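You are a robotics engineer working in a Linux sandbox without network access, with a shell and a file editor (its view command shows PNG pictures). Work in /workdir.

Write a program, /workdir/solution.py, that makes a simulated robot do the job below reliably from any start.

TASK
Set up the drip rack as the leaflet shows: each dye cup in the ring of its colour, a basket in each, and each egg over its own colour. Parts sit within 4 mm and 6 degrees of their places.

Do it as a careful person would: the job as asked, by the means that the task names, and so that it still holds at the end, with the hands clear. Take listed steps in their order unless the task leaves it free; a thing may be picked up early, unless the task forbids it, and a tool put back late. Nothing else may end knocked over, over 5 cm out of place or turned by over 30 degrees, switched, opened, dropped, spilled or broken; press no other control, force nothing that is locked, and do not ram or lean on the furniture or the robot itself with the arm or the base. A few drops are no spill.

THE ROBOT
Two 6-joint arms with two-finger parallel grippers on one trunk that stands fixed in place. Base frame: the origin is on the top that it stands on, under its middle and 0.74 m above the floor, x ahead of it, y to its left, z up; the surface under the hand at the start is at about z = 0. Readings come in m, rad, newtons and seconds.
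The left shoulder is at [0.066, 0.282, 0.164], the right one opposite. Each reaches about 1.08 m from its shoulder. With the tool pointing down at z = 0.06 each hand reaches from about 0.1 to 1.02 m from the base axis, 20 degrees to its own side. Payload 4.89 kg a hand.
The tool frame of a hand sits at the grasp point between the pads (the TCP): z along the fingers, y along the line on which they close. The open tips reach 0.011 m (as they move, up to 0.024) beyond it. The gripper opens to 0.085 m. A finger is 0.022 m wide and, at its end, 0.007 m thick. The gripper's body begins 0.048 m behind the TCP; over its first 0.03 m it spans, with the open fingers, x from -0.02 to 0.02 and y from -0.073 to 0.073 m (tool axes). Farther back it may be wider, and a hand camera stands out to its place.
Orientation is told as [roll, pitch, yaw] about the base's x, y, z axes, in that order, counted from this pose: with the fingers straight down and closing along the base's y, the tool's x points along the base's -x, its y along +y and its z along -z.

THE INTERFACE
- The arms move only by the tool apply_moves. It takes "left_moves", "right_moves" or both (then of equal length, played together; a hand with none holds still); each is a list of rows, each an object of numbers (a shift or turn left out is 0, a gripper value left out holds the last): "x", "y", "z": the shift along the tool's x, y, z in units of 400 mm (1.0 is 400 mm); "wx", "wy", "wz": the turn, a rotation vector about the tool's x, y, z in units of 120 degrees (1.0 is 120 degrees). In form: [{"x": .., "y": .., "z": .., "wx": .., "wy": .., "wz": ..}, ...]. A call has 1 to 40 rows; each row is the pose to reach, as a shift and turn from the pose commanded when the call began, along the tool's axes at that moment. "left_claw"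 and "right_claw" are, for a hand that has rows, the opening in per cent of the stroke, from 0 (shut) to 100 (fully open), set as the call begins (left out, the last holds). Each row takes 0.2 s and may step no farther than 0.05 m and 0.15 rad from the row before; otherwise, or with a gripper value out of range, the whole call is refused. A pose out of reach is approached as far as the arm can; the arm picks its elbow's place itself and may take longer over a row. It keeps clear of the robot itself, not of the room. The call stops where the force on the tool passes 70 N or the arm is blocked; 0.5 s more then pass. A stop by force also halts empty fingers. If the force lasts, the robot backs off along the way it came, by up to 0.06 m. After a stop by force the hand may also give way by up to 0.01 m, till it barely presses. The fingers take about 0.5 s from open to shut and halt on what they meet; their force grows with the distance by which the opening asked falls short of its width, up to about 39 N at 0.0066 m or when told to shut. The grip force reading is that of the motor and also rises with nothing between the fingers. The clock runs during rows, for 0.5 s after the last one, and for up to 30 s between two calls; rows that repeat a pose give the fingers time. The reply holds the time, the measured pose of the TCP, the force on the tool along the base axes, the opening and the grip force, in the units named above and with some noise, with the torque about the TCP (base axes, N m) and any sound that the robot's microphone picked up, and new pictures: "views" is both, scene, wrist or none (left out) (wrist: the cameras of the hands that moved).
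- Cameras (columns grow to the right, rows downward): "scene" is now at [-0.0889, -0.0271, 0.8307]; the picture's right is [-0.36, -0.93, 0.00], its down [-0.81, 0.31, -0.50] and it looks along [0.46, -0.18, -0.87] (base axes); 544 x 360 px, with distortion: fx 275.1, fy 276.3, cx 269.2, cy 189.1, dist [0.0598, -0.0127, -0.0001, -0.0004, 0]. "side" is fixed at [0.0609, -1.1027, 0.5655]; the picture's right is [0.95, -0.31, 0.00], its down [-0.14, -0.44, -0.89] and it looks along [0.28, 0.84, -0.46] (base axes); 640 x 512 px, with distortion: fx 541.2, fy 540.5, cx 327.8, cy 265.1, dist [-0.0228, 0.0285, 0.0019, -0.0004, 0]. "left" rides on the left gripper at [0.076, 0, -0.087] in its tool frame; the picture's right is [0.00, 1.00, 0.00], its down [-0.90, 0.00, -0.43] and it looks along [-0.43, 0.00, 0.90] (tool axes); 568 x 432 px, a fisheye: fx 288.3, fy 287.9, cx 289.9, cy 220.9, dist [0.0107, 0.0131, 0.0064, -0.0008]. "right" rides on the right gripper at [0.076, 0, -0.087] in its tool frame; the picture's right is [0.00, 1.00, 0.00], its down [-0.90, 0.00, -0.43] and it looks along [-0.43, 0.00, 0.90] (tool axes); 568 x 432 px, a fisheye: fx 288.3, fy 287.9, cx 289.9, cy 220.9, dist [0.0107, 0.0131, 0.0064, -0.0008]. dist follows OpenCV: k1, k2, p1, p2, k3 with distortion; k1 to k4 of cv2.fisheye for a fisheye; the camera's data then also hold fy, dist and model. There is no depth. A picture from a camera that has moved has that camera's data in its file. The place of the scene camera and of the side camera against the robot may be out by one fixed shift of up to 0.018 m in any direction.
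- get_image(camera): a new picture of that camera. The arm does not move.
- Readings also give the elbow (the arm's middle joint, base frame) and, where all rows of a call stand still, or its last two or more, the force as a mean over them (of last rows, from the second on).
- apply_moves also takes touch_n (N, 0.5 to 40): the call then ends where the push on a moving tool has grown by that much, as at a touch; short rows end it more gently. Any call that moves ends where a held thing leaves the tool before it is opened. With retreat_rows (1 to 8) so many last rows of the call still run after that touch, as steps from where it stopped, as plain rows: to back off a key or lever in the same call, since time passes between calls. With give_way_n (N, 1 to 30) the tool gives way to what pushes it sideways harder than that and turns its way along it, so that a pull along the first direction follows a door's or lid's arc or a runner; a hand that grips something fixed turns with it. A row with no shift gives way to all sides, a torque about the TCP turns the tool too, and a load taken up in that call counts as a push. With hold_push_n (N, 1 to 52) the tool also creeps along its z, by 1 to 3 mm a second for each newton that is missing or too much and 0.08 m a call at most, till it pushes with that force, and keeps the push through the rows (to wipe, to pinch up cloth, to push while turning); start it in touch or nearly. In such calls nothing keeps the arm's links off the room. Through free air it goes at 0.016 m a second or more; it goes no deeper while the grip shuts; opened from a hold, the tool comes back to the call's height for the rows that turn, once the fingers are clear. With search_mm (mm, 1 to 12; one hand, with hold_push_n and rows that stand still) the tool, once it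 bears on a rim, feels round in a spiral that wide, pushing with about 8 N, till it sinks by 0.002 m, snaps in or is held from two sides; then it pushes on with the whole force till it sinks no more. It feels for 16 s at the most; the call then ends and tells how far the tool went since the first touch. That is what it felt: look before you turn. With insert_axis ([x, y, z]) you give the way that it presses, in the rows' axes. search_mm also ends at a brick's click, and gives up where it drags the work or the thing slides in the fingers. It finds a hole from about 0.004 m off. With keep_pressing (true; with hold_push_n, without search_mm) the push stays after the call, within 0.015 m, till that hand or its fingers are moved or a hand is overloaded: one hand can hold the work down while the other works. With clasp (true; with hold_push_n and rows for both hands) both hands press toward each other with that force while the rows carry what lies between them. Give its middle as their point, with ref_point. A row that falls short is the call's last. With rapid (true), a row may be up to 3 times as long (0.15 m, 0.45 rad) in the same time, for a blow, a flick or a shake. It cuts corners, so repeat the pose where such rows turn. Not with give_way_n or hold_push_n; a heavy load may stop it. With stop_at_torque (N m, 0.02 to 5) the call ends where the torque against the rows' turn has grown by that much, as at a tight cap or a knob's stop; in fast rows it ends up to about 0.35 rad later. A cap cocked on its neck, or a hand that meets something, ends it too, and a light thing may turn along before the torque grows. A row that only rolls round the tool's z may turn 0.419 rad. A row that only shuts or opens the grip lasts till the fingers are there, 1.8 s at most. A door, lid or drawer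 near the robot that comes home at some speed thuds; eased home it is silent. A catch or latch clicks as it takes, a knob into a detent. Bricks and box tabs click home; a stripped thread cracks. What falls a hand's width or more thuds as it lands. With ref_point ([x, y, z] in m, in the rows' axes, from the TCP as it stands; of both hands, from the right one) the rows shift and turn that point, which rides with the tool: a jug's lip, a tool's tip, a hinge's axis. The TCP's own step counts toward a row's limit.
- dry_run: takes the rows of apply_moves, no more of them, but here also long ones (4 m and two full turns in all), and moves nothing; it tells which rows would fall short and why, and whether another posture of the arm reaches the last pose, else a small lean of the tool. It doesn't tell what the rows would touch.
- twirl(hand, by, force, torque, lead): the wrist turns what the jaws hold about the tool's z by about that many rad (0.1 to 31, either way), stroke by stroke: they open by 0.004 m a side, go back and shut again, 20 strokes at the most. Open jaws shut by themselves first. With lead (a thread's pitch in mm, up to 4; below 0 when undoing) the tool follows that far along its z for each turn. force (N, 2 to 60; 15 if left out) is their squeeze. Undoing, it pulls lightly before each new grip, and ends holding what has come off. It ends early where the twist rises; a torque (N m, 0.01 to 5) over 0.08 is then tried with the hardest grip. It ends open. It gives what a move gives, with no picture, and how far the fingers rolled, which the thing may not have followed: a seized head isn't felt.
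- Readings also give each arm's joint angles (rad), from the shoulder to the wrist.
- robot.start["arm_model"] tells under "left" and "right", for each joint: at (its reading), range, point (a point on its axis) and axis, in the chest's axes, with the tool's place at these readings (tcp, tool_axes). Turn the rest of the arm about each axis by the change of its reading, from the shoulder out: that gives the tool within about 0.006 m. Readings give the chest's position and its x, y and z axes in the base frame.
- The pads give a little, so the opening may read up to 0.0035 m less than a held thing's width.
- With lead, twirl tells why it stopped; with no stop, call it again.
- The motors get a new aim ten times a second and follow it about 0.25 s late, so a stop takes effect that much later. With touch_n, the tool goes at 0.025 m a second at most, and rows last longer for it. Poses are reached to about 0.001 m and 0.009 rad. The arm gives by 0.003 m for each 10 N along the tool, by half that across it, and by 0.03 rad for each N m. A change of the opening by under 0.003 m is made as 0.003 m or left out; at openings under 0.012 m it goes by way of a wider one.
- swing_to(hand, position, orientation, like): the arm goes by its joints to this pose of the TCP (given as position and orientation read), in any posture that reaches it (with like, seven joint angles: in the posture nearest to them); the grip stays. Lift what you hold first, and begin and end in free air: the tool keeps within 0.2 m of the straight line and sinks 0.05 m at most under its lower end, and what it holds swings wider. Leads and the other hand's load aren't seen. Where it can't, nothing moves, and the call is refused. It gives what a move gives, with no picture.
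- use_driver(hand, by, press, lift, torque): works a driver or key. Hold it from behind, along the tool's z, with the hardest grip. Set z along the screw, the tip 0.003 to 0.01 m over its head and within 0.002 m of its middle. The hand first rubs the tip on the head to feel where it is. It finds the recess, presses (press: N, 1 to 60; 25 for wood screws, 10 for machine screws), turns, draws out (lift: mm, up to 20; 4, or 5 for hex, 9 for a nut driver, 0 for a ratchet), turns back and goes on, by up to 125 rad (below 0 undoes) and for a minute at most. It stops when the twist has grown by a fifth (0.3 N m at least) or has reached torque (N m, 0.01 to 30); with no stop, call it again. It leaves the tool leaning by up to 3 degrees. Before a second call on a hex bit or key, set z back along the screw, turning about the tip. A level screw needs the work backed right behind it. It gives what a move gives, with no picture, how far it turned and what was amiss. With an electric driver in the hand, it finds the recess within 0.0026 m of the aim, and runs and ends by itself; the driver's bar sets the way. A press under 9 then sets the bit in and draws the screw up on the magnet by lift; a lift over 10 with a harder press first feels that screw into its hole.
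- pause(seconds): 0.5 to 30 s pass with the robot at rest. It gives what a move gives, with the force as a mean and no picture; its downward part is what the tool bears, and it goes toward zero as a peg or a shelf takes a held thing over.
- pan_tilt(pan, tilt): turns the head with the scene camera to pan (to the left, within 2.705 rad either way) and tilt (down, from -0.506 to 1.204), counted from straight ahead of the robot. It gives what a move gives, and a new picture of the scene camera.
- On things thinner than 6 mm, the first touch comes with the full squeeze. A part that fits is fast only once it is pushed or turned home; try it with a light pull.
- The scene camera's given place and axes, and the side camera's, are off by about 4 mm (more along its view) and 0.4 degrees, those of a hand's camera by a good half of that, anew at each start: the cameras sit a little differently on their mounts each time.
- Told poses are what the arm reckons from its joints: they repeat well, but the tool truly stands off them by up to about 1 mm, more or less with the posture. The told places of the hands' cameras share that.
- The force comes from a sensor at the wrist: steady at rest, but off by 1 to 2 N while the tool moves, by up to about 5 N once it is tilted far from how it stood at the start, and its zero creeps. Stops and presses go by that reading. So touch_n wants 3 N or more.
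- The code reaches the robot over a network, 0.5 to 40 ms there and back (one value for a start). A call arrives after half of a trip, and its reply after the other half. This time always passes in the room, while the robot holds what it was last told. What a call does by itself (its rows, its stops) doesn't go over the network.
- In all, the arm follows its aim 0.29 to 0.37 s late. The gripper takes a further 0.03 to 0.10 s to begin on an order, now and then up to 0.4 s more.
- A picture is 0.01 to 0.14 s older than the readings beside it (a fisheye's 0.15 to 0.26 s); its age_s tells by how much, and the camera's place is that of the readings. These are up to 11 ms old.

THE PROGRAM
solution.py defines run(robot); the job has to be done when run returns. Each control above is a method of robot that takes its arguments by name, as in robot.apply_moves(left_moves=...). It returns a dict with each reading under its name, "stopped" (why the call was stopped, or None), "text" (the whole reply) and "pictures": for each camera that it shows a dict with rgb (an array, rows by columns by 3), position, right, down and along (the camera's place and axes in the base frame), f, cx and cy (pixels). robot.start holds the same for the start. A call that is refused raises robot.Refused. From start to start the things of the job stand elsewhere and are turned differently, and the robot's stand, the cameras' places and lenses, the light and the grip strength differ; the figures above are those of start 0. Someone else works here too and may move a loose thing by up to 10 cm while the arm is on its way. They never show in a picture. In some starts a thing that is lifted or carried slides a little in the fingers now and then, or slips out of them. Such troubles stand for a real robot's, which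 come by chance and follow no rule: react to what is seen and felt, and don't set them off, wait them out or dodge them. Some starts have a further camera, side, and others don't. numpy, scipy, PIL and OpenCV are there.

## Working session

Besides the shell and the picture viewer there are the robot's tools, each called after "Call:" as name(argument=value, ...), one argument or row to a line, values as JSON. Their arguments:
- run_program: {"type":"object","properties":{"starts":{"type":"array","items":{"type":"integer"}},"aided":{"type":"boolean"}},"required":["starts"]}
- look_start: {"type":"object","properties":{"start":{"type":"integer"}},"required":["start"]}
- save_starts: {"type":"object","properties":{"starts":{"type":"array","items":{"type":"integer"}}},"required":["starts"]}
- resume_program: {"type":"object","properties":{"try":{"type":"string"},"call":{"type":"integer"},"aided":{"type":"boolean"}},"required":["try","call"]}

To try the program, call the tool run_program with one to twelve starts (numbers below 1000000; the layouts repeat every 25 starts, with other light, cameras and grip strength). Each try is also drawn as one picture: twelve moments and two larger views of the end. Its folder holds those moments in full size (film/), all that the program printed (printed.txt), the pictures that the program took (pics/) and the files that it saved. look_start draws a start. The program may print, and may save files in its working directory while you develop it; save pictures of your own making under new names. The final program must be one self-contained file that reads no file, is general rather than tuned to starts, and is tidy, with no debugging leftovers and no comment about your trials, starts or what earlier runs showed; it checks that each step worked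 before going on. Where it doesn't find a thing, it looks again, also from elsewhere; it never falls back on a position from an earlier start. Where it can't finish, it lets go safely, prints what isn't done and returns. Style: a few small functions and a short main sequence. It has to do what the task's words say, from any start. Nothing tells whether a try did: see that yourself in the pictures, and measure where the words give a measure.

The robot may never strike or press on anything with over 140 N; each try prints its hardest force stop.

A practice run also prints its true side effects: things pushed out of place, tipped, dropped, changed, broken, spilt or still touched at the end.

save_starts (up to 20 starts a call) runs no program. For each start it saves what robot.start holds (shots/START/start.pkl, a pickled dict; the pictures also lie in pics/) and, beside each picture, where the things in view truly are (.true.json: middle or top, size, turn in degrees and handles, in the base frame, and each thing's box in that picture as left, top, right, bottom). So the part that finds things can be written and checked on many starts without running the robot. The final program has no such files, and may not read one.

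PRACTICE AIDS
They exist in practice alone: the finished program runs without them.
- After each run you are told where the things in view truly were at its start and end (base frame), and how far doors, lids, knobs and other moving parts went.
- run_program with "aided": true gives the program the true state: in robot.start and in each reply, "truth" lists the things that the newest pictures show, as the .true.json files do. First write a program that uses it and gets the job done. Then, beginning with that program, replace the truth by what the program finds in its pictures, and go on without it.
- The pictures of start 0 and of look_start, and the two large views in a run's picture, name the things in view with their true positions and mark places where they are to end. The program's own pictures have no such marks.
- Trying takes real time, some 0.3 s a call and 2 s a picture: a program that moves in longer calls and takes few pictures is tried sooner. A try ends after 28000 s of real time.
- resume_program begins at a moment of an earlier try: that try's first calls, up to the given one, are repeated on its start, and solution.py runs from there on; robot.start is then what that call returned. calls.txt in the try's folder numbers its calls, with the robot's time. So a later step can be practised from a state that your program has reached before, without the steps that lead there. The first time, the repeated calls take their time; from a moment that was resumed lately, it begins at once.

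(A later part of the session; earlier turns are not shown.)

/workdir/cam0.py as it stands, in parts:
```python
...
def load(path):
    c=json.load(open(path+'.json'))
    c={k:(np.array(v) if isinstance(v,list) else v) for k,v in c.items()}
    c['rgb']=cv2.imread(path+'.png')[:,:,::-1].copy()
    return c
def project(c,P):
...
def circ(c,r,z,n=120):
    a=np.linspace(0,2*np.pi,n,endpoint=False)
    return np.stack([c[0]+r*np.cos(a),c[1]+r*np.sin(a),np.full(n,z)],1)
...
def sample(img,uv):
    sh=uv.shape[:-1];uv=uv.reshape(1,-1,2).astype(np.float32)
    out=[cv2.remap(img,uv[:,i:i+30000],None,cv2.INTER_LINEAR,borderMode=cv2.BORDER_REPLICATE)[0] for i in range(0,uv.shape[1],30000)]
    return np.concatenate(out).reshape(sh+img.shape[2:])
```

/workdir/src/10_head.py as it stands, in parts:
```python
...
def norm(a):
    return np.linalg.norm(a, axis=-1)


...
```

```bash
cd /workdir; cat > data.py <<'E'
import glob,pickle,numpy as np
def surveys():
    for f in sorted(glob.glob('/workdir/runs/*/survey.pkl')):
        log,T,sc=pickle.load(open(f,'rb'))
        U=[]
        for t in T:
            if not any(u['name']==t['name'] and np.linalg.norm(np.subtract(u['centre'],t['centre']))<0.01 for u in U): U.append(t)
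        yield f.split('/')[-2],log,U,sc
E
cat > m4.py <<'E'
from data import *;from cam0 import *
rng=np.random.default_rng(0)
COL={'red':(0,0,255),'green':(0,170,0),'blue':(255,80,0),'yellow':(0,200,220),'basket':(0,0,0),'wood':(40,80,130),'holder':(200,0,200),'cover':(150,150,150)}
pts=[]
for name,log,T,sc in surveys():
    rack=[t for t in T if t['name']=='drip rack'][0]['centre']
    allw=[]
    for c,pose in log[:7]:
        g=np.stack(np.meshgrid(np.arange(0.1,0.7,0.02),np.arange(-1,0.4,0.02),[0.]),-1).reshape(-1,3);uv=project(c,g);ok=(uv[:,0]>30)&(uv[:,0]<538)&(uv[:,1]>5)&(uv[:,1]<250)
        allw.append(sample(c['rgb'].astype(np.float32),uv[ok]))
    w=np.concatenate(allw)+4;l=np.log(w[:,[0,2]]/w[:,[1]]);k=(l[:,0]>0.1)&(l[:,1]<-0.3);ref=np.median(l[k],0);print(name,ref.round(2),np.median(w[k],0))
    for c,pose in log:
        im=cv2.GaussianBlur(c['rgb'].astype(np.float32),(0,0),0.8)
        def add(lab,P):
            uv=project(c,P);ok=(uv[:,0]>30)&(uv[:,0]<538)&(uv[:,1]>5)&(uv[:,1]<250)
            if ok.all():
                s=sample(im,uv)+4
                for v in np.log(s[:,[0,2]]/s[:,[1]]): pts.append((lab,v,v-ref))
        for t in T:
            n=t['name'];C=np.array(t['centre'])
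            if n.endswith(' egg'): add(n.split()[0]+'',C+rng.uniform(-.009,.009,(6,3)))
            elif 'cup' in n: add(n.split()[0],C+rng.uniform(-1,1,(6,3))*[.013,.013,.025])
            elif 'basket' in n: add('basket',circ(C,0.031,0.0215,5))
            elif n=='egg holder': add('holder',C+[[0,0,.007],[0,.068,.007],[0,-.068,.007]])
            elif n=='clear cover': add('cover',C+[[.04,0.04,.02],[-.04,-.04,.02]])
        for k,col in enumerate(('red','yellow','green','blue')): add('R'+col,circ([rack[0],rack[1]+0.132-0.088*k],0.0365,0.05,5))
        for _ in range(25):
            P=np.array([[rng.uniform(0.05,0.34),rack[1]+rng.uniform(-.4,.4),0]])
            if min(np.linalg.norm(P[0,:2]-t['centre'][:2])-(0.14 if 'holder' in t['name'] else 0.08) for t in T)>0 and np.linalg.norm(P[0,:2]-[.06,-.42])>.2: add('wood',P)
ims=[]
for j,off in((1,(0,0)),(2,(0.25,-0.8))):
    im=np.full((800,800,3),255,np.uint8)
    for g in np.arange(-3,3.1,0.5):
        cv2.line(im,(int(300+g*160),0),(int(300+g*160),800),(200,200,200) if g else (0,0,0));cv2.line(im,(0,int(250-g*160)),(800,int(250-g*160)),(200,200,200) if g else (0,0,0))
    for p in pts:
        v=p[j]+off;col=COL[p[0].lstrip('R')]
        if p[0][0]=='R': col=tuple(int(0.5*a+110) for a in col)
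        cv2.circle(im,(int(300+v[0]*160),int(250-v[1]*160)),1,col,-1)
    ims.append(im)
cv2.imwrite('tmp/a.png',np.hstack(ims))
E
python3 m4.py
```

```text
007_start13 [ 0.21 -0.58] [126.      102.01953  56.31543]
007_start8 [ 0.2 -0.6] [124.734375 100.5625    56.33496 ]
008_start100 [ 0.14 -0.68] [132.9961   114.009766  57.3125  ]
008_start127 [ 0.16 -0.75] [112.44531   93.291016  44.946777]
008_start155 [ 0.15 -0.72] [128.63672  108.07617   52.546875]
008_start182 [ 0.17 -0.71] [117.601074  97.12158   48.302246]
008_start216 [ 0.18 -0.75] [113.89746   92.5       43.589844]
008_start240 [ 0.19 -0.75] [114.40625   92.91162   44.570312]
008_start270 [ 0.16 -0.68] [123.       103.03125   52.804688]
008_start298 [ 0.19 -0.5 ] [137.47852  113.046875  67.873535]
008_start324 [ 0.17 -0.77] [109.03906   90.        42.174805]
008_start346 [ 0.15 -0.7 ] [148.50977  125.805664  63.16211 ]Traceback (most recent call last):
  File "/workdir/m4.py", line 36, in <module>
    v=p[j]+off;col=COL[p[0].lstrip('R')]
                   ~~~^^^^^^^^^^^^^^^^^^
KeyError: 'white'
```

View /workdir/tmp/a.png

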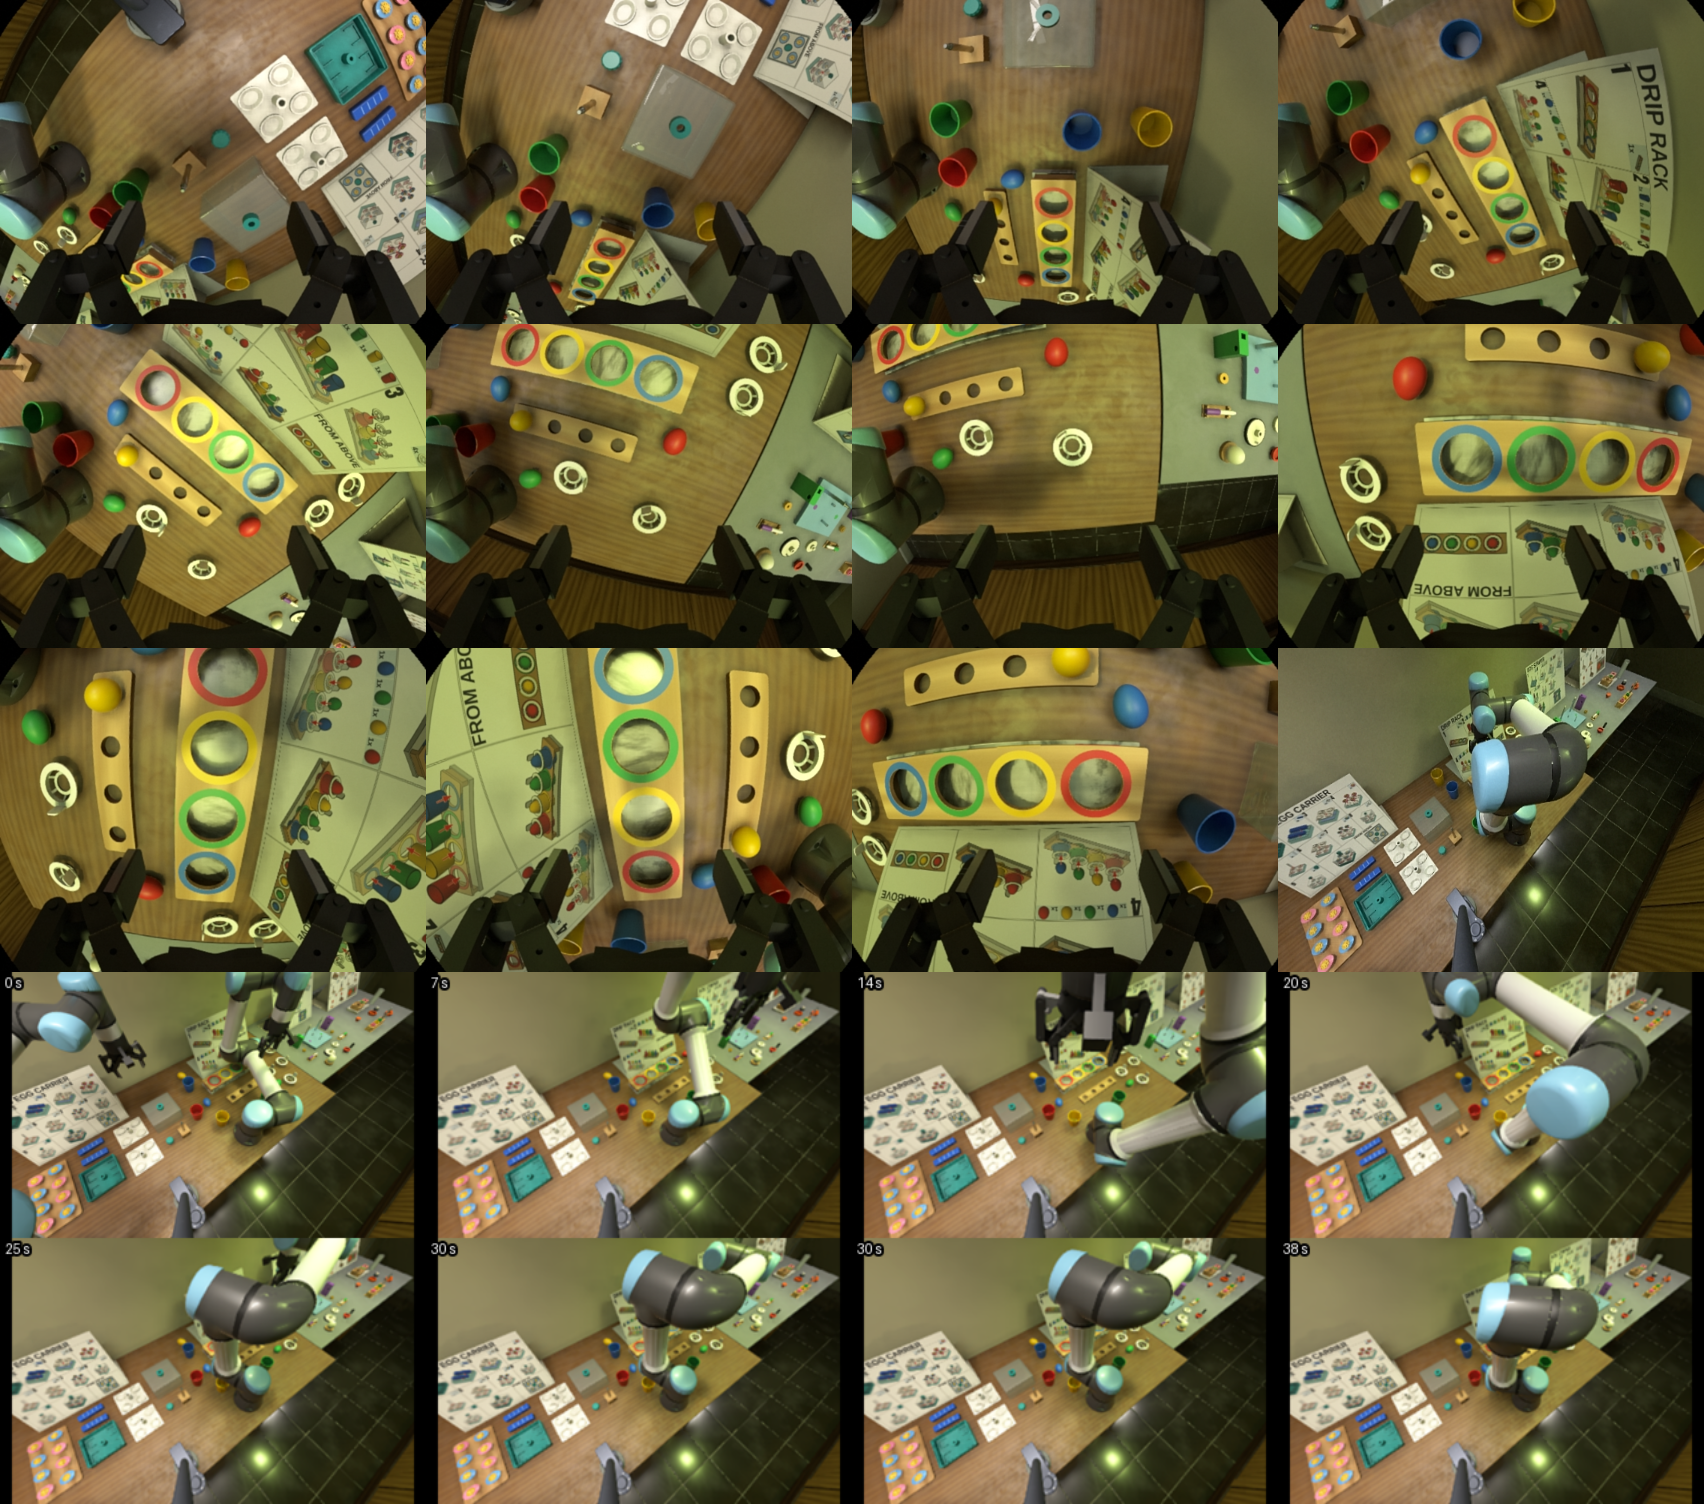

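```bash
cd /workdir; ls; cat src/10_head.py src/20_arm.py; cat solution.py; cat build.sh
```

```text
__pycache__
base0.py
build.sh
cam0.py
data.py
kin0.py
m1.py
m2.py
m3.py
m4.py
pics
plotlay.py
prog.py
runs
shots
solution.py
src
start0
tmp
truth.py
"""Set up the drip rack: cups in their rings, a basket in each cup, each egg upright over its colour."""
from dataclasses import dataclass
from functools import cached_property

import cv2
import numpy as np
from scipy.spatial import cKDTree
from scipy.spatial.transform import Rotation

X, Y, Z = np.eye(3)
DOWN = np.diag([-1.0, 1.0, -1.0, 1.0])      # the tool with its fingers straight down


# ---------------------------------------------------------------- frames

def frame(shift=(0, 0, 0), turn=(0, 0, 0)):
    """4x4 poses from shifts and rotation vectors."""
    shift, turn = np.broadcast_arrays(np.asarray(shift, float), np.asarray(turn, float))
    pose = np.tile(np.eye(4), shift.shape[:-1] + (1, 1))
    pose[..., :3, :3] = Rotation.from_rotvec(turn.reshape(-1, 3).copy()).as_matrix().reshape(turn.shape + (3,))
    pose[..., :3, 3] = shift
    return pose


def about(axis, degrees):
    return frame(turn=np.radians(degrees)[..., None] * axis)


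def carry(pose, points):
    """Points of a frame, told in the frame that the pose is given in."""
    return points @ np.swapaxes(pose[..., :3, :3], -1, -2) + pose[..., None, :3, 3]


def rotvec(pose):
    return Rotation.from_matrix(pose[..., :3, :3]).as_rotvec()


def dot(a, b):
    return (a * b).sum(-1)


def norm(a):
    return np.linalg.norm(a, axis=-1)


def unit(a):
    return a / (norm(a)[..., None] + 1e-12)


def tilt(pose, sign=1):
    """Degrees between the z axis of a pose and the vertical."""
    return np.degrees(np.arccos(np.clip(sign * pose[..., 2, 2], -1, 1)))


# ---------------------------------------------------------------- the arms

UPPER, FORE, SIDEWAYS, WRIST, HAND = 0.425, 0.392, 0.134, 0.1, 0.242      # link lengths
STROKE = 0.085
PARKED = np.array([1.57, -0.45, 1.1, 0.65, 1.57, 0.0])      # joints with the arm folded behind its base
READY = np.array([0.0, -0.25, 1.8, 1.55, 1.57, 0.0])        # joints with the hand high in front of its base


class Arm:
    """Kinematics and moves of one arm. The left arm is the mirror image of the right one."""

    def __init__(self, robot, name):
        model = robot.start['arm_model'][name]
        self.robot, self.name, self.reply = robot, name, robot.start
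        self.mirror = np.array([1, -1 if name == 'left' else 1, 1])
        self.base = np.add(model['point'][0], robot.start['chest position'])
        self.limits = np.delete(model['range'], 2, 0)
        self.mount = np.eye(4)      # correction to the told pose of the hand's camera

    @property
    def pose(self):
        turn = Rotation.from_euler('xyz', self.reply[self.name + '_orientation'])
        return frame(self.reply[self.name + '_position'], turn.as_rotvec()) @ DOWN

    @property
    def joints(self):
        return np.delete(self.reply[self.name + '_joint angles'], 2)

    @property
    def gap(self):
        return self.reply[self.name + '_finger_gap']

    def inverse(self, pose):
        """Joints for tool poses, elbow up; NaN where out of reach."""
        x, z = pose[..., :3, 0] * self.mirror, pose[..., :3, 2] * self.mirror
        wrist = (pose[..., :3, 3] - self.base) * self.mirror - HAND * z
        with np.errstate(invalid='ignore'):
            pan = np.arctan2(wrist[..., 1], wrist[..., 0]) - np.arcsin(SIDEWAYS / norm(wrist[..., :2]))
            out = np.stack([np.cos(pan), np.sin(pan), 0 * pan], -1)
            pitch = np.arctan2(-dot(z, out), -z[..., 2])
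            link = np.cos(pitch)[..., None] * out - np.sin(pitch)[..., None] * Z
            a, b = dot(wrist - WRIST * link, out), (wrist - WRIST * link)[..., 2]
            elbow = np.arccos((a * a + b * b - UPPER ** 2 - FORE ** 2) / (2 * UPPER * FORE))
            lift = np.arctan2(a, b) - np.arctan2(FORE * np.sin(elbow), UPPER + FORE * np.cos(elbow))
            q = np.stack([pan, lift, elbow, lift + elbow - pitch, np.arccos(dot(z, np.cross(Z, out))),
                          np.arctan2(dot(x, np.cross(link, z)), -dot(x, link))], -1)
        inside = (q > self.limits[:, 0] + 0.08) & (q < self.limits[:, 1] - 0.08) & (elbow[..., None] > 0.25)
        return np.where(inside.all(-1, keepdims=True), q, np.nan)

    def forward(self, q):
        """Tool poses, and the links as (start, end, radius) from the base outward."""
        pan, lift, elbow, wrist1, wrist2, roll = np.moveaxis(q, -1, 0)[..., None]
        out = np.cos(pan) * X + np.sin(pan) * Y
        side = np.cross(Z, out)
        bend = UPPER * (np.sin(lift) * out + np.cos(lift) * Z)
        w1 = bend + FORE * (np.sin(lift + elbow) * out + np.cos(lift + elbow) * Z)
        link = np.cos(lift + elbow - wrist1) * out - np.sin(lift + elbow - wrist1) * Z
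        z = np.cross(side, link) * np.sin(wrist2) + side * np.cos(wrist2)
        x = np.cross(link, z) * np.sin(roll) - link * np.cos(roll)
        w2, w3 = w1 + SIDEWAYS * side, w1 + SIDEWAYS * side + WRIST * link
        links = [(0 * out - 0.16 * Z, 0 * out + 0.02 * Z, 0.06), (0.038 * side, 0.158 * side, 0.06),
                 (0.138 * side, bend + 0.138 * side, 0.05), (bend + 0.027 * side, bend + 0.147 * side, 0.055),
                 (bend, w1, 0.04), (w1 - 0.013 * side, w2, 0.05), (w2, w3, 0.05), (w3 - 0.02 * z, w3 + 0.1 * z, 0.045)]
        pose = frame(self.base + (w3 + HAND * z) * self.mirror)
        pose[..., :3, :3] = np.stack([x * self.mirror, np.cross(z * self.mirror, x * self.mirror), z * self.mirror], -1)
        return pose, [(self.base + a * self.mirror, self.base + b * self.mirror, r) for a, b, r in links]

    def rows(self, poses):
        """Rows for a run of poses, with rotation vectors that go on smoothly past half a turn."""
        steps, rows, last = np.linalg.inv(self.pose) @ poses, [], np.zeros(3)
        for step, turn in zip(steps, rotvec(steps)):
            last = min(turn, turn - 2 * np.pi * unit(turn), key=lambda other: norm(other - last))
            values = np.r_[step[:3, 3] / 0.4, last / np.radians(120)]
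            rows.append(dict(zip(('x', 'y', 'z', 'wx', 'wy', 'wz'), values.tolist())))
        return rows

    def call(self, rows, opening=None, **options):
        if opening is not None:
            options[self.name + '_claw'] = float(np.clip(100 * opening / STROKE, 0, 100))
        self.reply = self.robot.apply_moves(**{self.name + '_moves': rows}, **options)
        return not self.reply['stopped']

    def follow(self, poses, step=0.035, **options):
        """Move through densely spaced poses. False if the arm was stopped on the way."""
        lengths = np.maximum(norm(np.diff(poses[:, :3, 3], axis=0)) / step,
                             norm(rotvec(np.linalg.inv(poses[:-1]) @ poses[1:])) / 0.11)
        along = np.r_[0, np.cumsum(lengths)]
        marks = np.linspace(0, along[-1], int(along[-1]) + 2)[1:]
        poses = poses[np.searchsorted(along, marks - 1e-9)]
        return all(self.call(self.rows(run), **options) for run in np.array_split(poses, len(poses) // 24 + 1))

    def straight(self, goal, **options):
        start, share = self.pose, np.linspace(0, 1, 200)[:, None]
        poses = frame(share * (goal - start)[:3, 3]) @ start @ frame(turn=share * rotvec(np.linalg.inv(start) @ goal))
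        return self.follow(poses, **options)

    def swing(self, q):
        """Go by the joints to a posture, in stages short enough to keep the path known."""
        stages = int(np.abs(q - self.joints).max() / 0.9) + 1
        for stage in np.linspace(self.joints, q, stages + 1)[1:]:
            pose = self.forward(stage)[0] @ DOWN
            self.reply = self.robot.swing_to(
                hand=self.name, position=pose[:3, 3].tolist(), like=np.insert(stage, 2, 0).tolist(),
                orientation=Rotation.from_matrix(pose[:3, :3]).as_euler('xyz').tolist())

    def fold(self, posture):
        """Raise the hand above the base, turn the base, and take a posture."""
        self.swing(np.r_[self.joints[0], PARKED[1:5], self.joints[5]])
        self.swing(np.r_[posture[0], PARKED[1:5], posture[5]])
        self.swing(posture)


import sys,pickle
sys.path.insert(0,'/workdir')
from prog import *
def run(robot):
    L,R=Arm(robot,'left'),Arm(robot,'right')
    log=[];T=list(robot.start['truth'])
    L.fold(PARKED)
    q=READY.copy();q[0]=0.85;q[5]=1.57
    if abs(R.inverse(R.pose)-R.joints).max()<0.1: R.follow(R.forward(np.linspace(R.joints,q,200))[0])
    else: R.fold(q)
    def snap():
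        r=robot.get_image(camera='right');log.append((r['pictures']['right'],R.pose));T.extend(r['truth'])
    for k,a in enumerate(np.arange(0.85,-1.7,-0.42)):
        q[0]=a;R.follow(R.forward(np.linspace(R.joints,q,200))[0]);snap()
    rack=[t for t in T if t['name']=='drip rack'][0]['centre']
    for dy,yaw,z in((-0.1,0,0.2),(0,-85,0.2),(0,85,0.2),(0.1,0,0.2)):
        G=frame([rack[0],rack[1]+dy,z])@about(Z,yaw)@DOWN
        R.follow(R.forward(np.linspace(R.joints,R.inverse(G),200))[0]);R.call([{}]);snap()
    r=robot.get_image(camera='scene')
    pickle.dump((log,list({(t['name'],tuple(t['centre'])):t for t in T}.values()),r['pictures']['scene']),open('survey.pkl','wb'))
cat /workdir/src/*.py > /workdir/prog.py
```

```bash
cd /workdir; cat cam0.py data.py truth.py m4.py; ls runs; ls shots | head -50
```

```text
import json,cv2,numpy as np
from scipy.optimize import least_squares
def load(path):
    c=json.load(open(path+'.json'))
    c={k:(np.array(v) if isinstance(v,list) else v) for k,v in c.items()}
    c['rgb']=cv2.imread(path+'.png')[:,:,::-1].copy()
    return c
def project(c,P):
    P=np.asarray(P,float)-c['position']
    x,y,z=P@c['right'],P@c['down'],P@c['along']
    k=c['dist']
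    if c['model']=='fisheye':
        r=np.hypot(x,y)+1e-12;t=np.arctan2(r,z);t2=t*t
        s=t*(1+t2*(k[0]+t2*(k[1]+t2*(k[2]+t2*k[3]))))/r
        u,v=x*s,y*s
    else:
        x,y=x/z,y/z;r2=x*x+y*y;s=1+r2*(k[0]+r2*(k[1]+r2*k[4]))
        u=x*s+2*k[2]*x*y+k[3]*(r2+2*x*x);v=y*s+k[2]*(r2+2*y*y)+2*k[3]*x*y
    return np.stack([u*c['f']+c['cx'],v*c['fy']+c['cy']],-1)
def rays(c,uv):
    uv=np.asarray(uv,float).reshape(-1,1,2)
    K=np.array([[c['f'],0,c['cx']],[0,c['fy'],c['cy']],[0,0,1]])
    n=(cv2.fisheye.undistortPoints(uv,K,c['dist']) if c['model']=='fisheye' else cv2.undistortPoints(uv,K,c['dist'])).reshape(-1,2)
    d=n[:,:1]*c['right']+n[:,1:]*c['down']+c['along']
    return d/np.linalg.norm(d,axis=1,keepdims=True)
def circ(c,r,z,n=120):
    a=np.linspace(0,2*np.pi,n,endpoint=False)
    return np.stack([c[0]+r*np.cos(a),c[1]+r*np.sin(a),np.full(n,z)],1)
def overlay(c,curves,centre,half=0.06,size=500,gain=1.2):
    uv=project(c,centre);d=np.linalg.norm(np.array(centre)-c['position']);h=half/d*c['f']
    s=size/(2*h);M=np.array([[s,0,size/2-s*uv[0]],[0,s,size/2-s*uv[1]]])
    im=cv2.warpAffine(np.clip(c['rgb'][:,:,::-1]*float(gain),0,255).astype(np.uint8),M,(size,size),flags=cv2.INTER_CUBIC)
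    for P in curves:
        for p in project(c,P)@M[:,:2].T+M[:,2]: cv2.circle(im,(int(p[0]*8),int(p[1]*8)),6,(255,0,255),-1,cv2.LINE_AA,3)
    return im
def sample(img,uv):
    sh=uv.shape[:-1];uv=uv.reshape(1,-1,2).astype(np.float32)
    out=[cv2.remap(img,uv[:,i:i+30000],None,cv2.INTER_LINEAR,borderMode=cv2.BORDER_REPLICATE)[0] for i in range(0,uv.shape[1],30000)]
    return np.concatenate(out).reshape(sh+img.shape[2:])
import glob,pickle,numpy as np
def surveys():
    for f in sorted(glob.glob('/workdir/runs/*/survey.pkl')):
        log,T,sc=pickle.load(open(f,'rb'))
        U=[]
        for t in T:
            if not any(u['name']==t['name'] and np.linalg.norm(np.subtract(u['centre'],t['centre']))<0.01 for u in U): U.append(t)
        yield f.split('/')[-2],log,U,sc
import json,glob,pickle,numpy as np
def truth(i):
    th={}
    for f in glob.glob(f'/workdir/shots/{i}/pics/*.true.json'):
        for t in json.load(open(f))['things']:
            th[(t['name'],tuple(t['centre']))]=t
    return list(th.values())
from data import *;from cam0 import *
rng=np.random.default_rng(0)
COL={'red':(0,0,255),'green':(0,170,0),'blue':(255,80,0),'yellow':(0,200,220),'basket':(0,0,0),'wood':(40,80,130),'holder':(200,0,200),'cover':(150,150,150)}
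pts=[]
for name,log,T,sc in surveys():
    rack=[t for t in T if t['name']=='drip rack'][0]['centre']
    allw=[]
    for c,pose in log[:7]:
        g=np.stack(np.meshgrid(np.arange(0.1,0.7,0.02),np.arange(-1,0.4,0.02),[0.]),-1).reshape(-1,3);uv=project(c,g);ok=(uv[:,0]>30)&(uv[:,0]<538)&(uv[:,1]>5)&(uv[:,1]<250)
        allw.append(sample(c['rgb'].astype(np.float32),uv[ok]))
    w=np.concatenate(allw)+4;l=np.log(w[:,[0,2]]/w[:,[1]]);k=(l[:,0]>0.1)&(l[:,1]<-0.3);ref=np.median(l[k],0);print(name,ref.round(2),np.median(w[k],0))
    for c,pose in log:
        im=cv2.GaussianBlur(c['rgb'].astype(np.float32),(0,0),0.8)
        def add(lab,P):
            uv=project(c,P);ok=(uv[:,0]>30)&(uv[:,0]<538)&(uv[:,1]>5)&(uv[:,1]<250)
            if ok.all():
                s=sample(im,uv)+4
                for v in np.log(s[:,[0,2]]/s[:,[1]]): pts.append((lab,v,v-ref))
        for t in T:
            n=t['name'];C=np.array(t['centre'])
            if n.endswith(' egg'): add(n.split()[0]+'',C+rng.uniform(-.009,.009,(6,3)))
            elif 'cup' in n: add(n.split()[0],C+rng.uniform(-1,1,(6,3))*[.013,.013,.025])
            elif 'basket' in n: add('basket',circ(C,0.031,0.0215,5))
            elif n=='egg holder': add('holder',C+[[0,0,.007],[0,.068,.007],[0,-.068,.007]])
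            elif n=='clear cover': add('cover',C+[[.04,0.04,.02],[-.04,-.04,.02]])
        for k,col in enumerate(('red','yellow','green','blue')): add('R'+col,circ([rack[0],rack[1]+0.132-0.088*k],0.0365,0.05,5))
        for _ in range(25):
            P=np.array([[rng.uniform(0.05,0.34),rack[1]+rng.uniform(-.4,.4),0]])
            if min(np.linalg.norm(P[0,:2]-t['centre'][:2])-(0.14 if 'holder' in t['name'] else 0.08) for t in T)>0 and np.linalg.norm(P[0,:2]-[.06,-.42])>.2: add('wood',P)
ims=[]
for j,off in((1,(0,0)),(2,(0.25,-0.8))):
    im=np.full((800,800,3),255,np.uint8)
    for g in np.arange(-3,3.1,0.5):
        cv2.line(im,(int(300+g*160),0),(int(300+g*160),800),(200,200,200) if g else (0,0,0));cv2.line(im,(0,int(250-g*160)),(800,int(250-g*160)),(200,200,200) if g else (0,0,0))
    for p in pts:
        v=p[j]+off;col=COL[p[0].lstrip('R')]
        if p[0][0]=='R': col=tuple(int(0.5*a+110) for a in col)
        cv2.circle(im,(int(300+v[0]*160),int(250-v[1]*160)),1,col,-1)
    ims.append(im)
cv2.imwrite('tmp/a.png',np.hstack(ims))
003_start0
004_start0
005_start0
006_start0
007_start13
007_start8
008_start100
008_start127
008_start155
008_start182
008_start216
008_start240
008_start270
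008_start298
008_start324
008_start346
0
1
10
11
12
13
14
15
16
17
18
19
2
20
21
22
23
24
25
26
27
28
29
3
30
31
32
33
34
35
36
37
38
39
4
5
6
7
8
9
```

```bash
cd /workdir; sed -i "s/            if n.endswith(' egg'):/            if n.startswith('white'): continue\n            if n.endswith(' egg'):/" m4.py && python m4.py
```

```text
007_start13 [ 0.21 -0.58] [126.      102.01953  56.31543]
007_start8 [ 0.2 -0.6] [124.734375 100.5625    56.33496 ]
008_start100 [ 0.14 -0.68] [132.9961   114.009766  57.3125  ]
008_start127 [ 0.16 -0.75] [112.44531   93.291016  44.946777]
008_start155 [ 0.15 -0.72] [128.63672  108.07617   52.546875]
008_start182 [ 0.17 -0.71] [117.601074  97.12158   48.302246]
008_start216 [ 0.18 -0.75] [113.89746   92.5       43.589844]
008_start240 [ 0.19 -0.75] [114.40625   92.91162   44.570312]
008_start270 [ 0.16 -0.68] [123.       103.03125   52.804688]
008_start298 [ 0.19 -0.5 ] [137.47852  113.046875  67.873535]
008_start324 [ 0.17 -0.77] [109.03906   90.        42.174805]
008_start346 [ 0.15 -0.7 ] [148.50977  125.805664  63.16211 ]
```

View /workdir/start0/pics/000_scene.png

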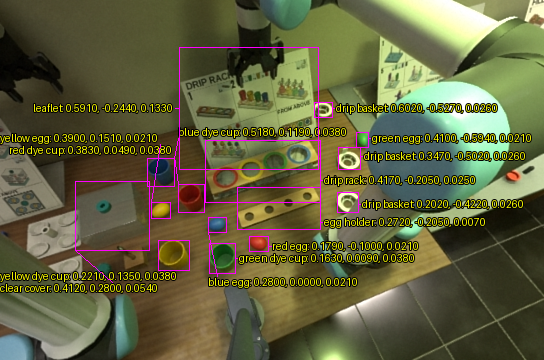

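View /workdir/tmp/a.png

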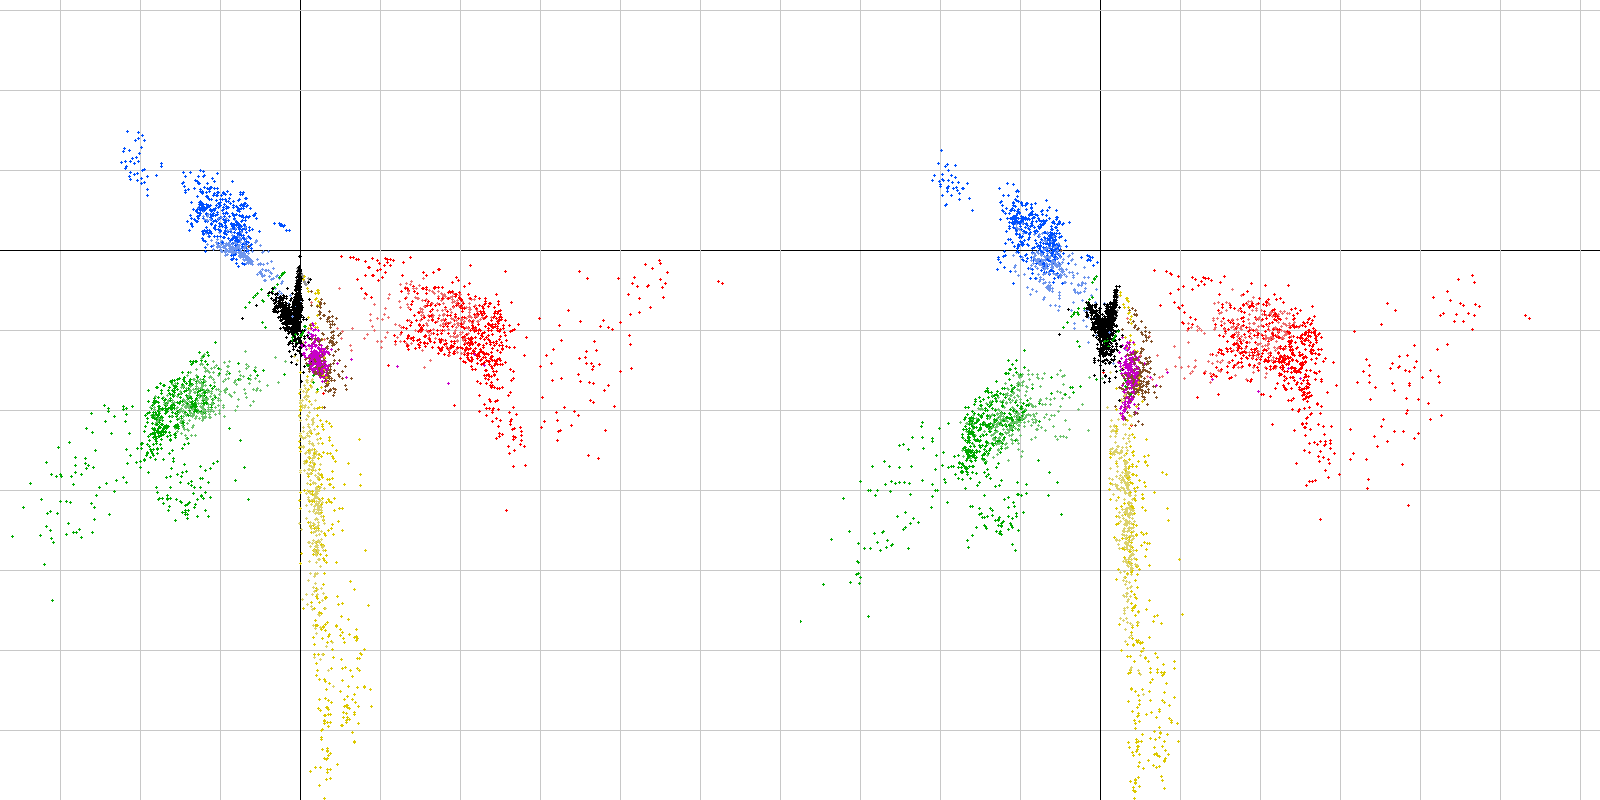

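```bash
cd /workdir; cat > m5.py <<'E'
from data import *;from cam0 import *
import sys
for name,log,T,sc in surveys():
    if name.endswith(sys.argv[1]):
        ims=[c['rgb'][:,:,::-1] for c,p in log]+[np.zeros((432,568,3),np.uint8)]
        cv2.imwrite('tmp/b.png',np.vstack([np.hstack(ims[i:i+3]) for i in (0,3,6)]))
        for t in T: print(t['name'],t['centre'])
E
python m5.py start100
```

```text
red dye cup [0.383, 0.049, 0.038]
drip basket [0.202, -0.422, 0.026]
red egg [0.179, -0.1, 0.021]
yellow dye cup [0.221, 0.135, 0.038]
drip basket [0.185, -0.534, 0.026]
yellow egg [0.39, 0.151, 0.021]
green dye cup [0.163, 0.009, 0.038]
drip basket [0.347, -0.502, 0.026]
green egg [0.41, -0.594, 0.021]
blue dye cup [0.518, 0.119, 0.038]
drip basket [0.602, -0.527, 0.026]
blue egg [0.28, 0.0, 0.021]
leaflet [0.591, -0.244, 0.133]
drip rack [0.417, -0.205, 0.025]
clear cover [0.412, 0.28, 0.054]
egg holder [0.272, -0.205, 0.007]
steel post [0.262, 0.245, 0.066]
wooden block [0.262, 0.245, 0.017]
green pen holder [0.34, -0.755, 0.042]
thumb nut [0.272, -0.76, 0.008]
purple felt pen [0.197, -0.754, 0.018]
pen rest [0.197, -0.749, 0.009]
white boiled egg [0.102, -0.795, 0.033]
drive wheel [0.152, -0.88, 0.014]
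wooden ring [0.102, -0.795, 0.006]
```

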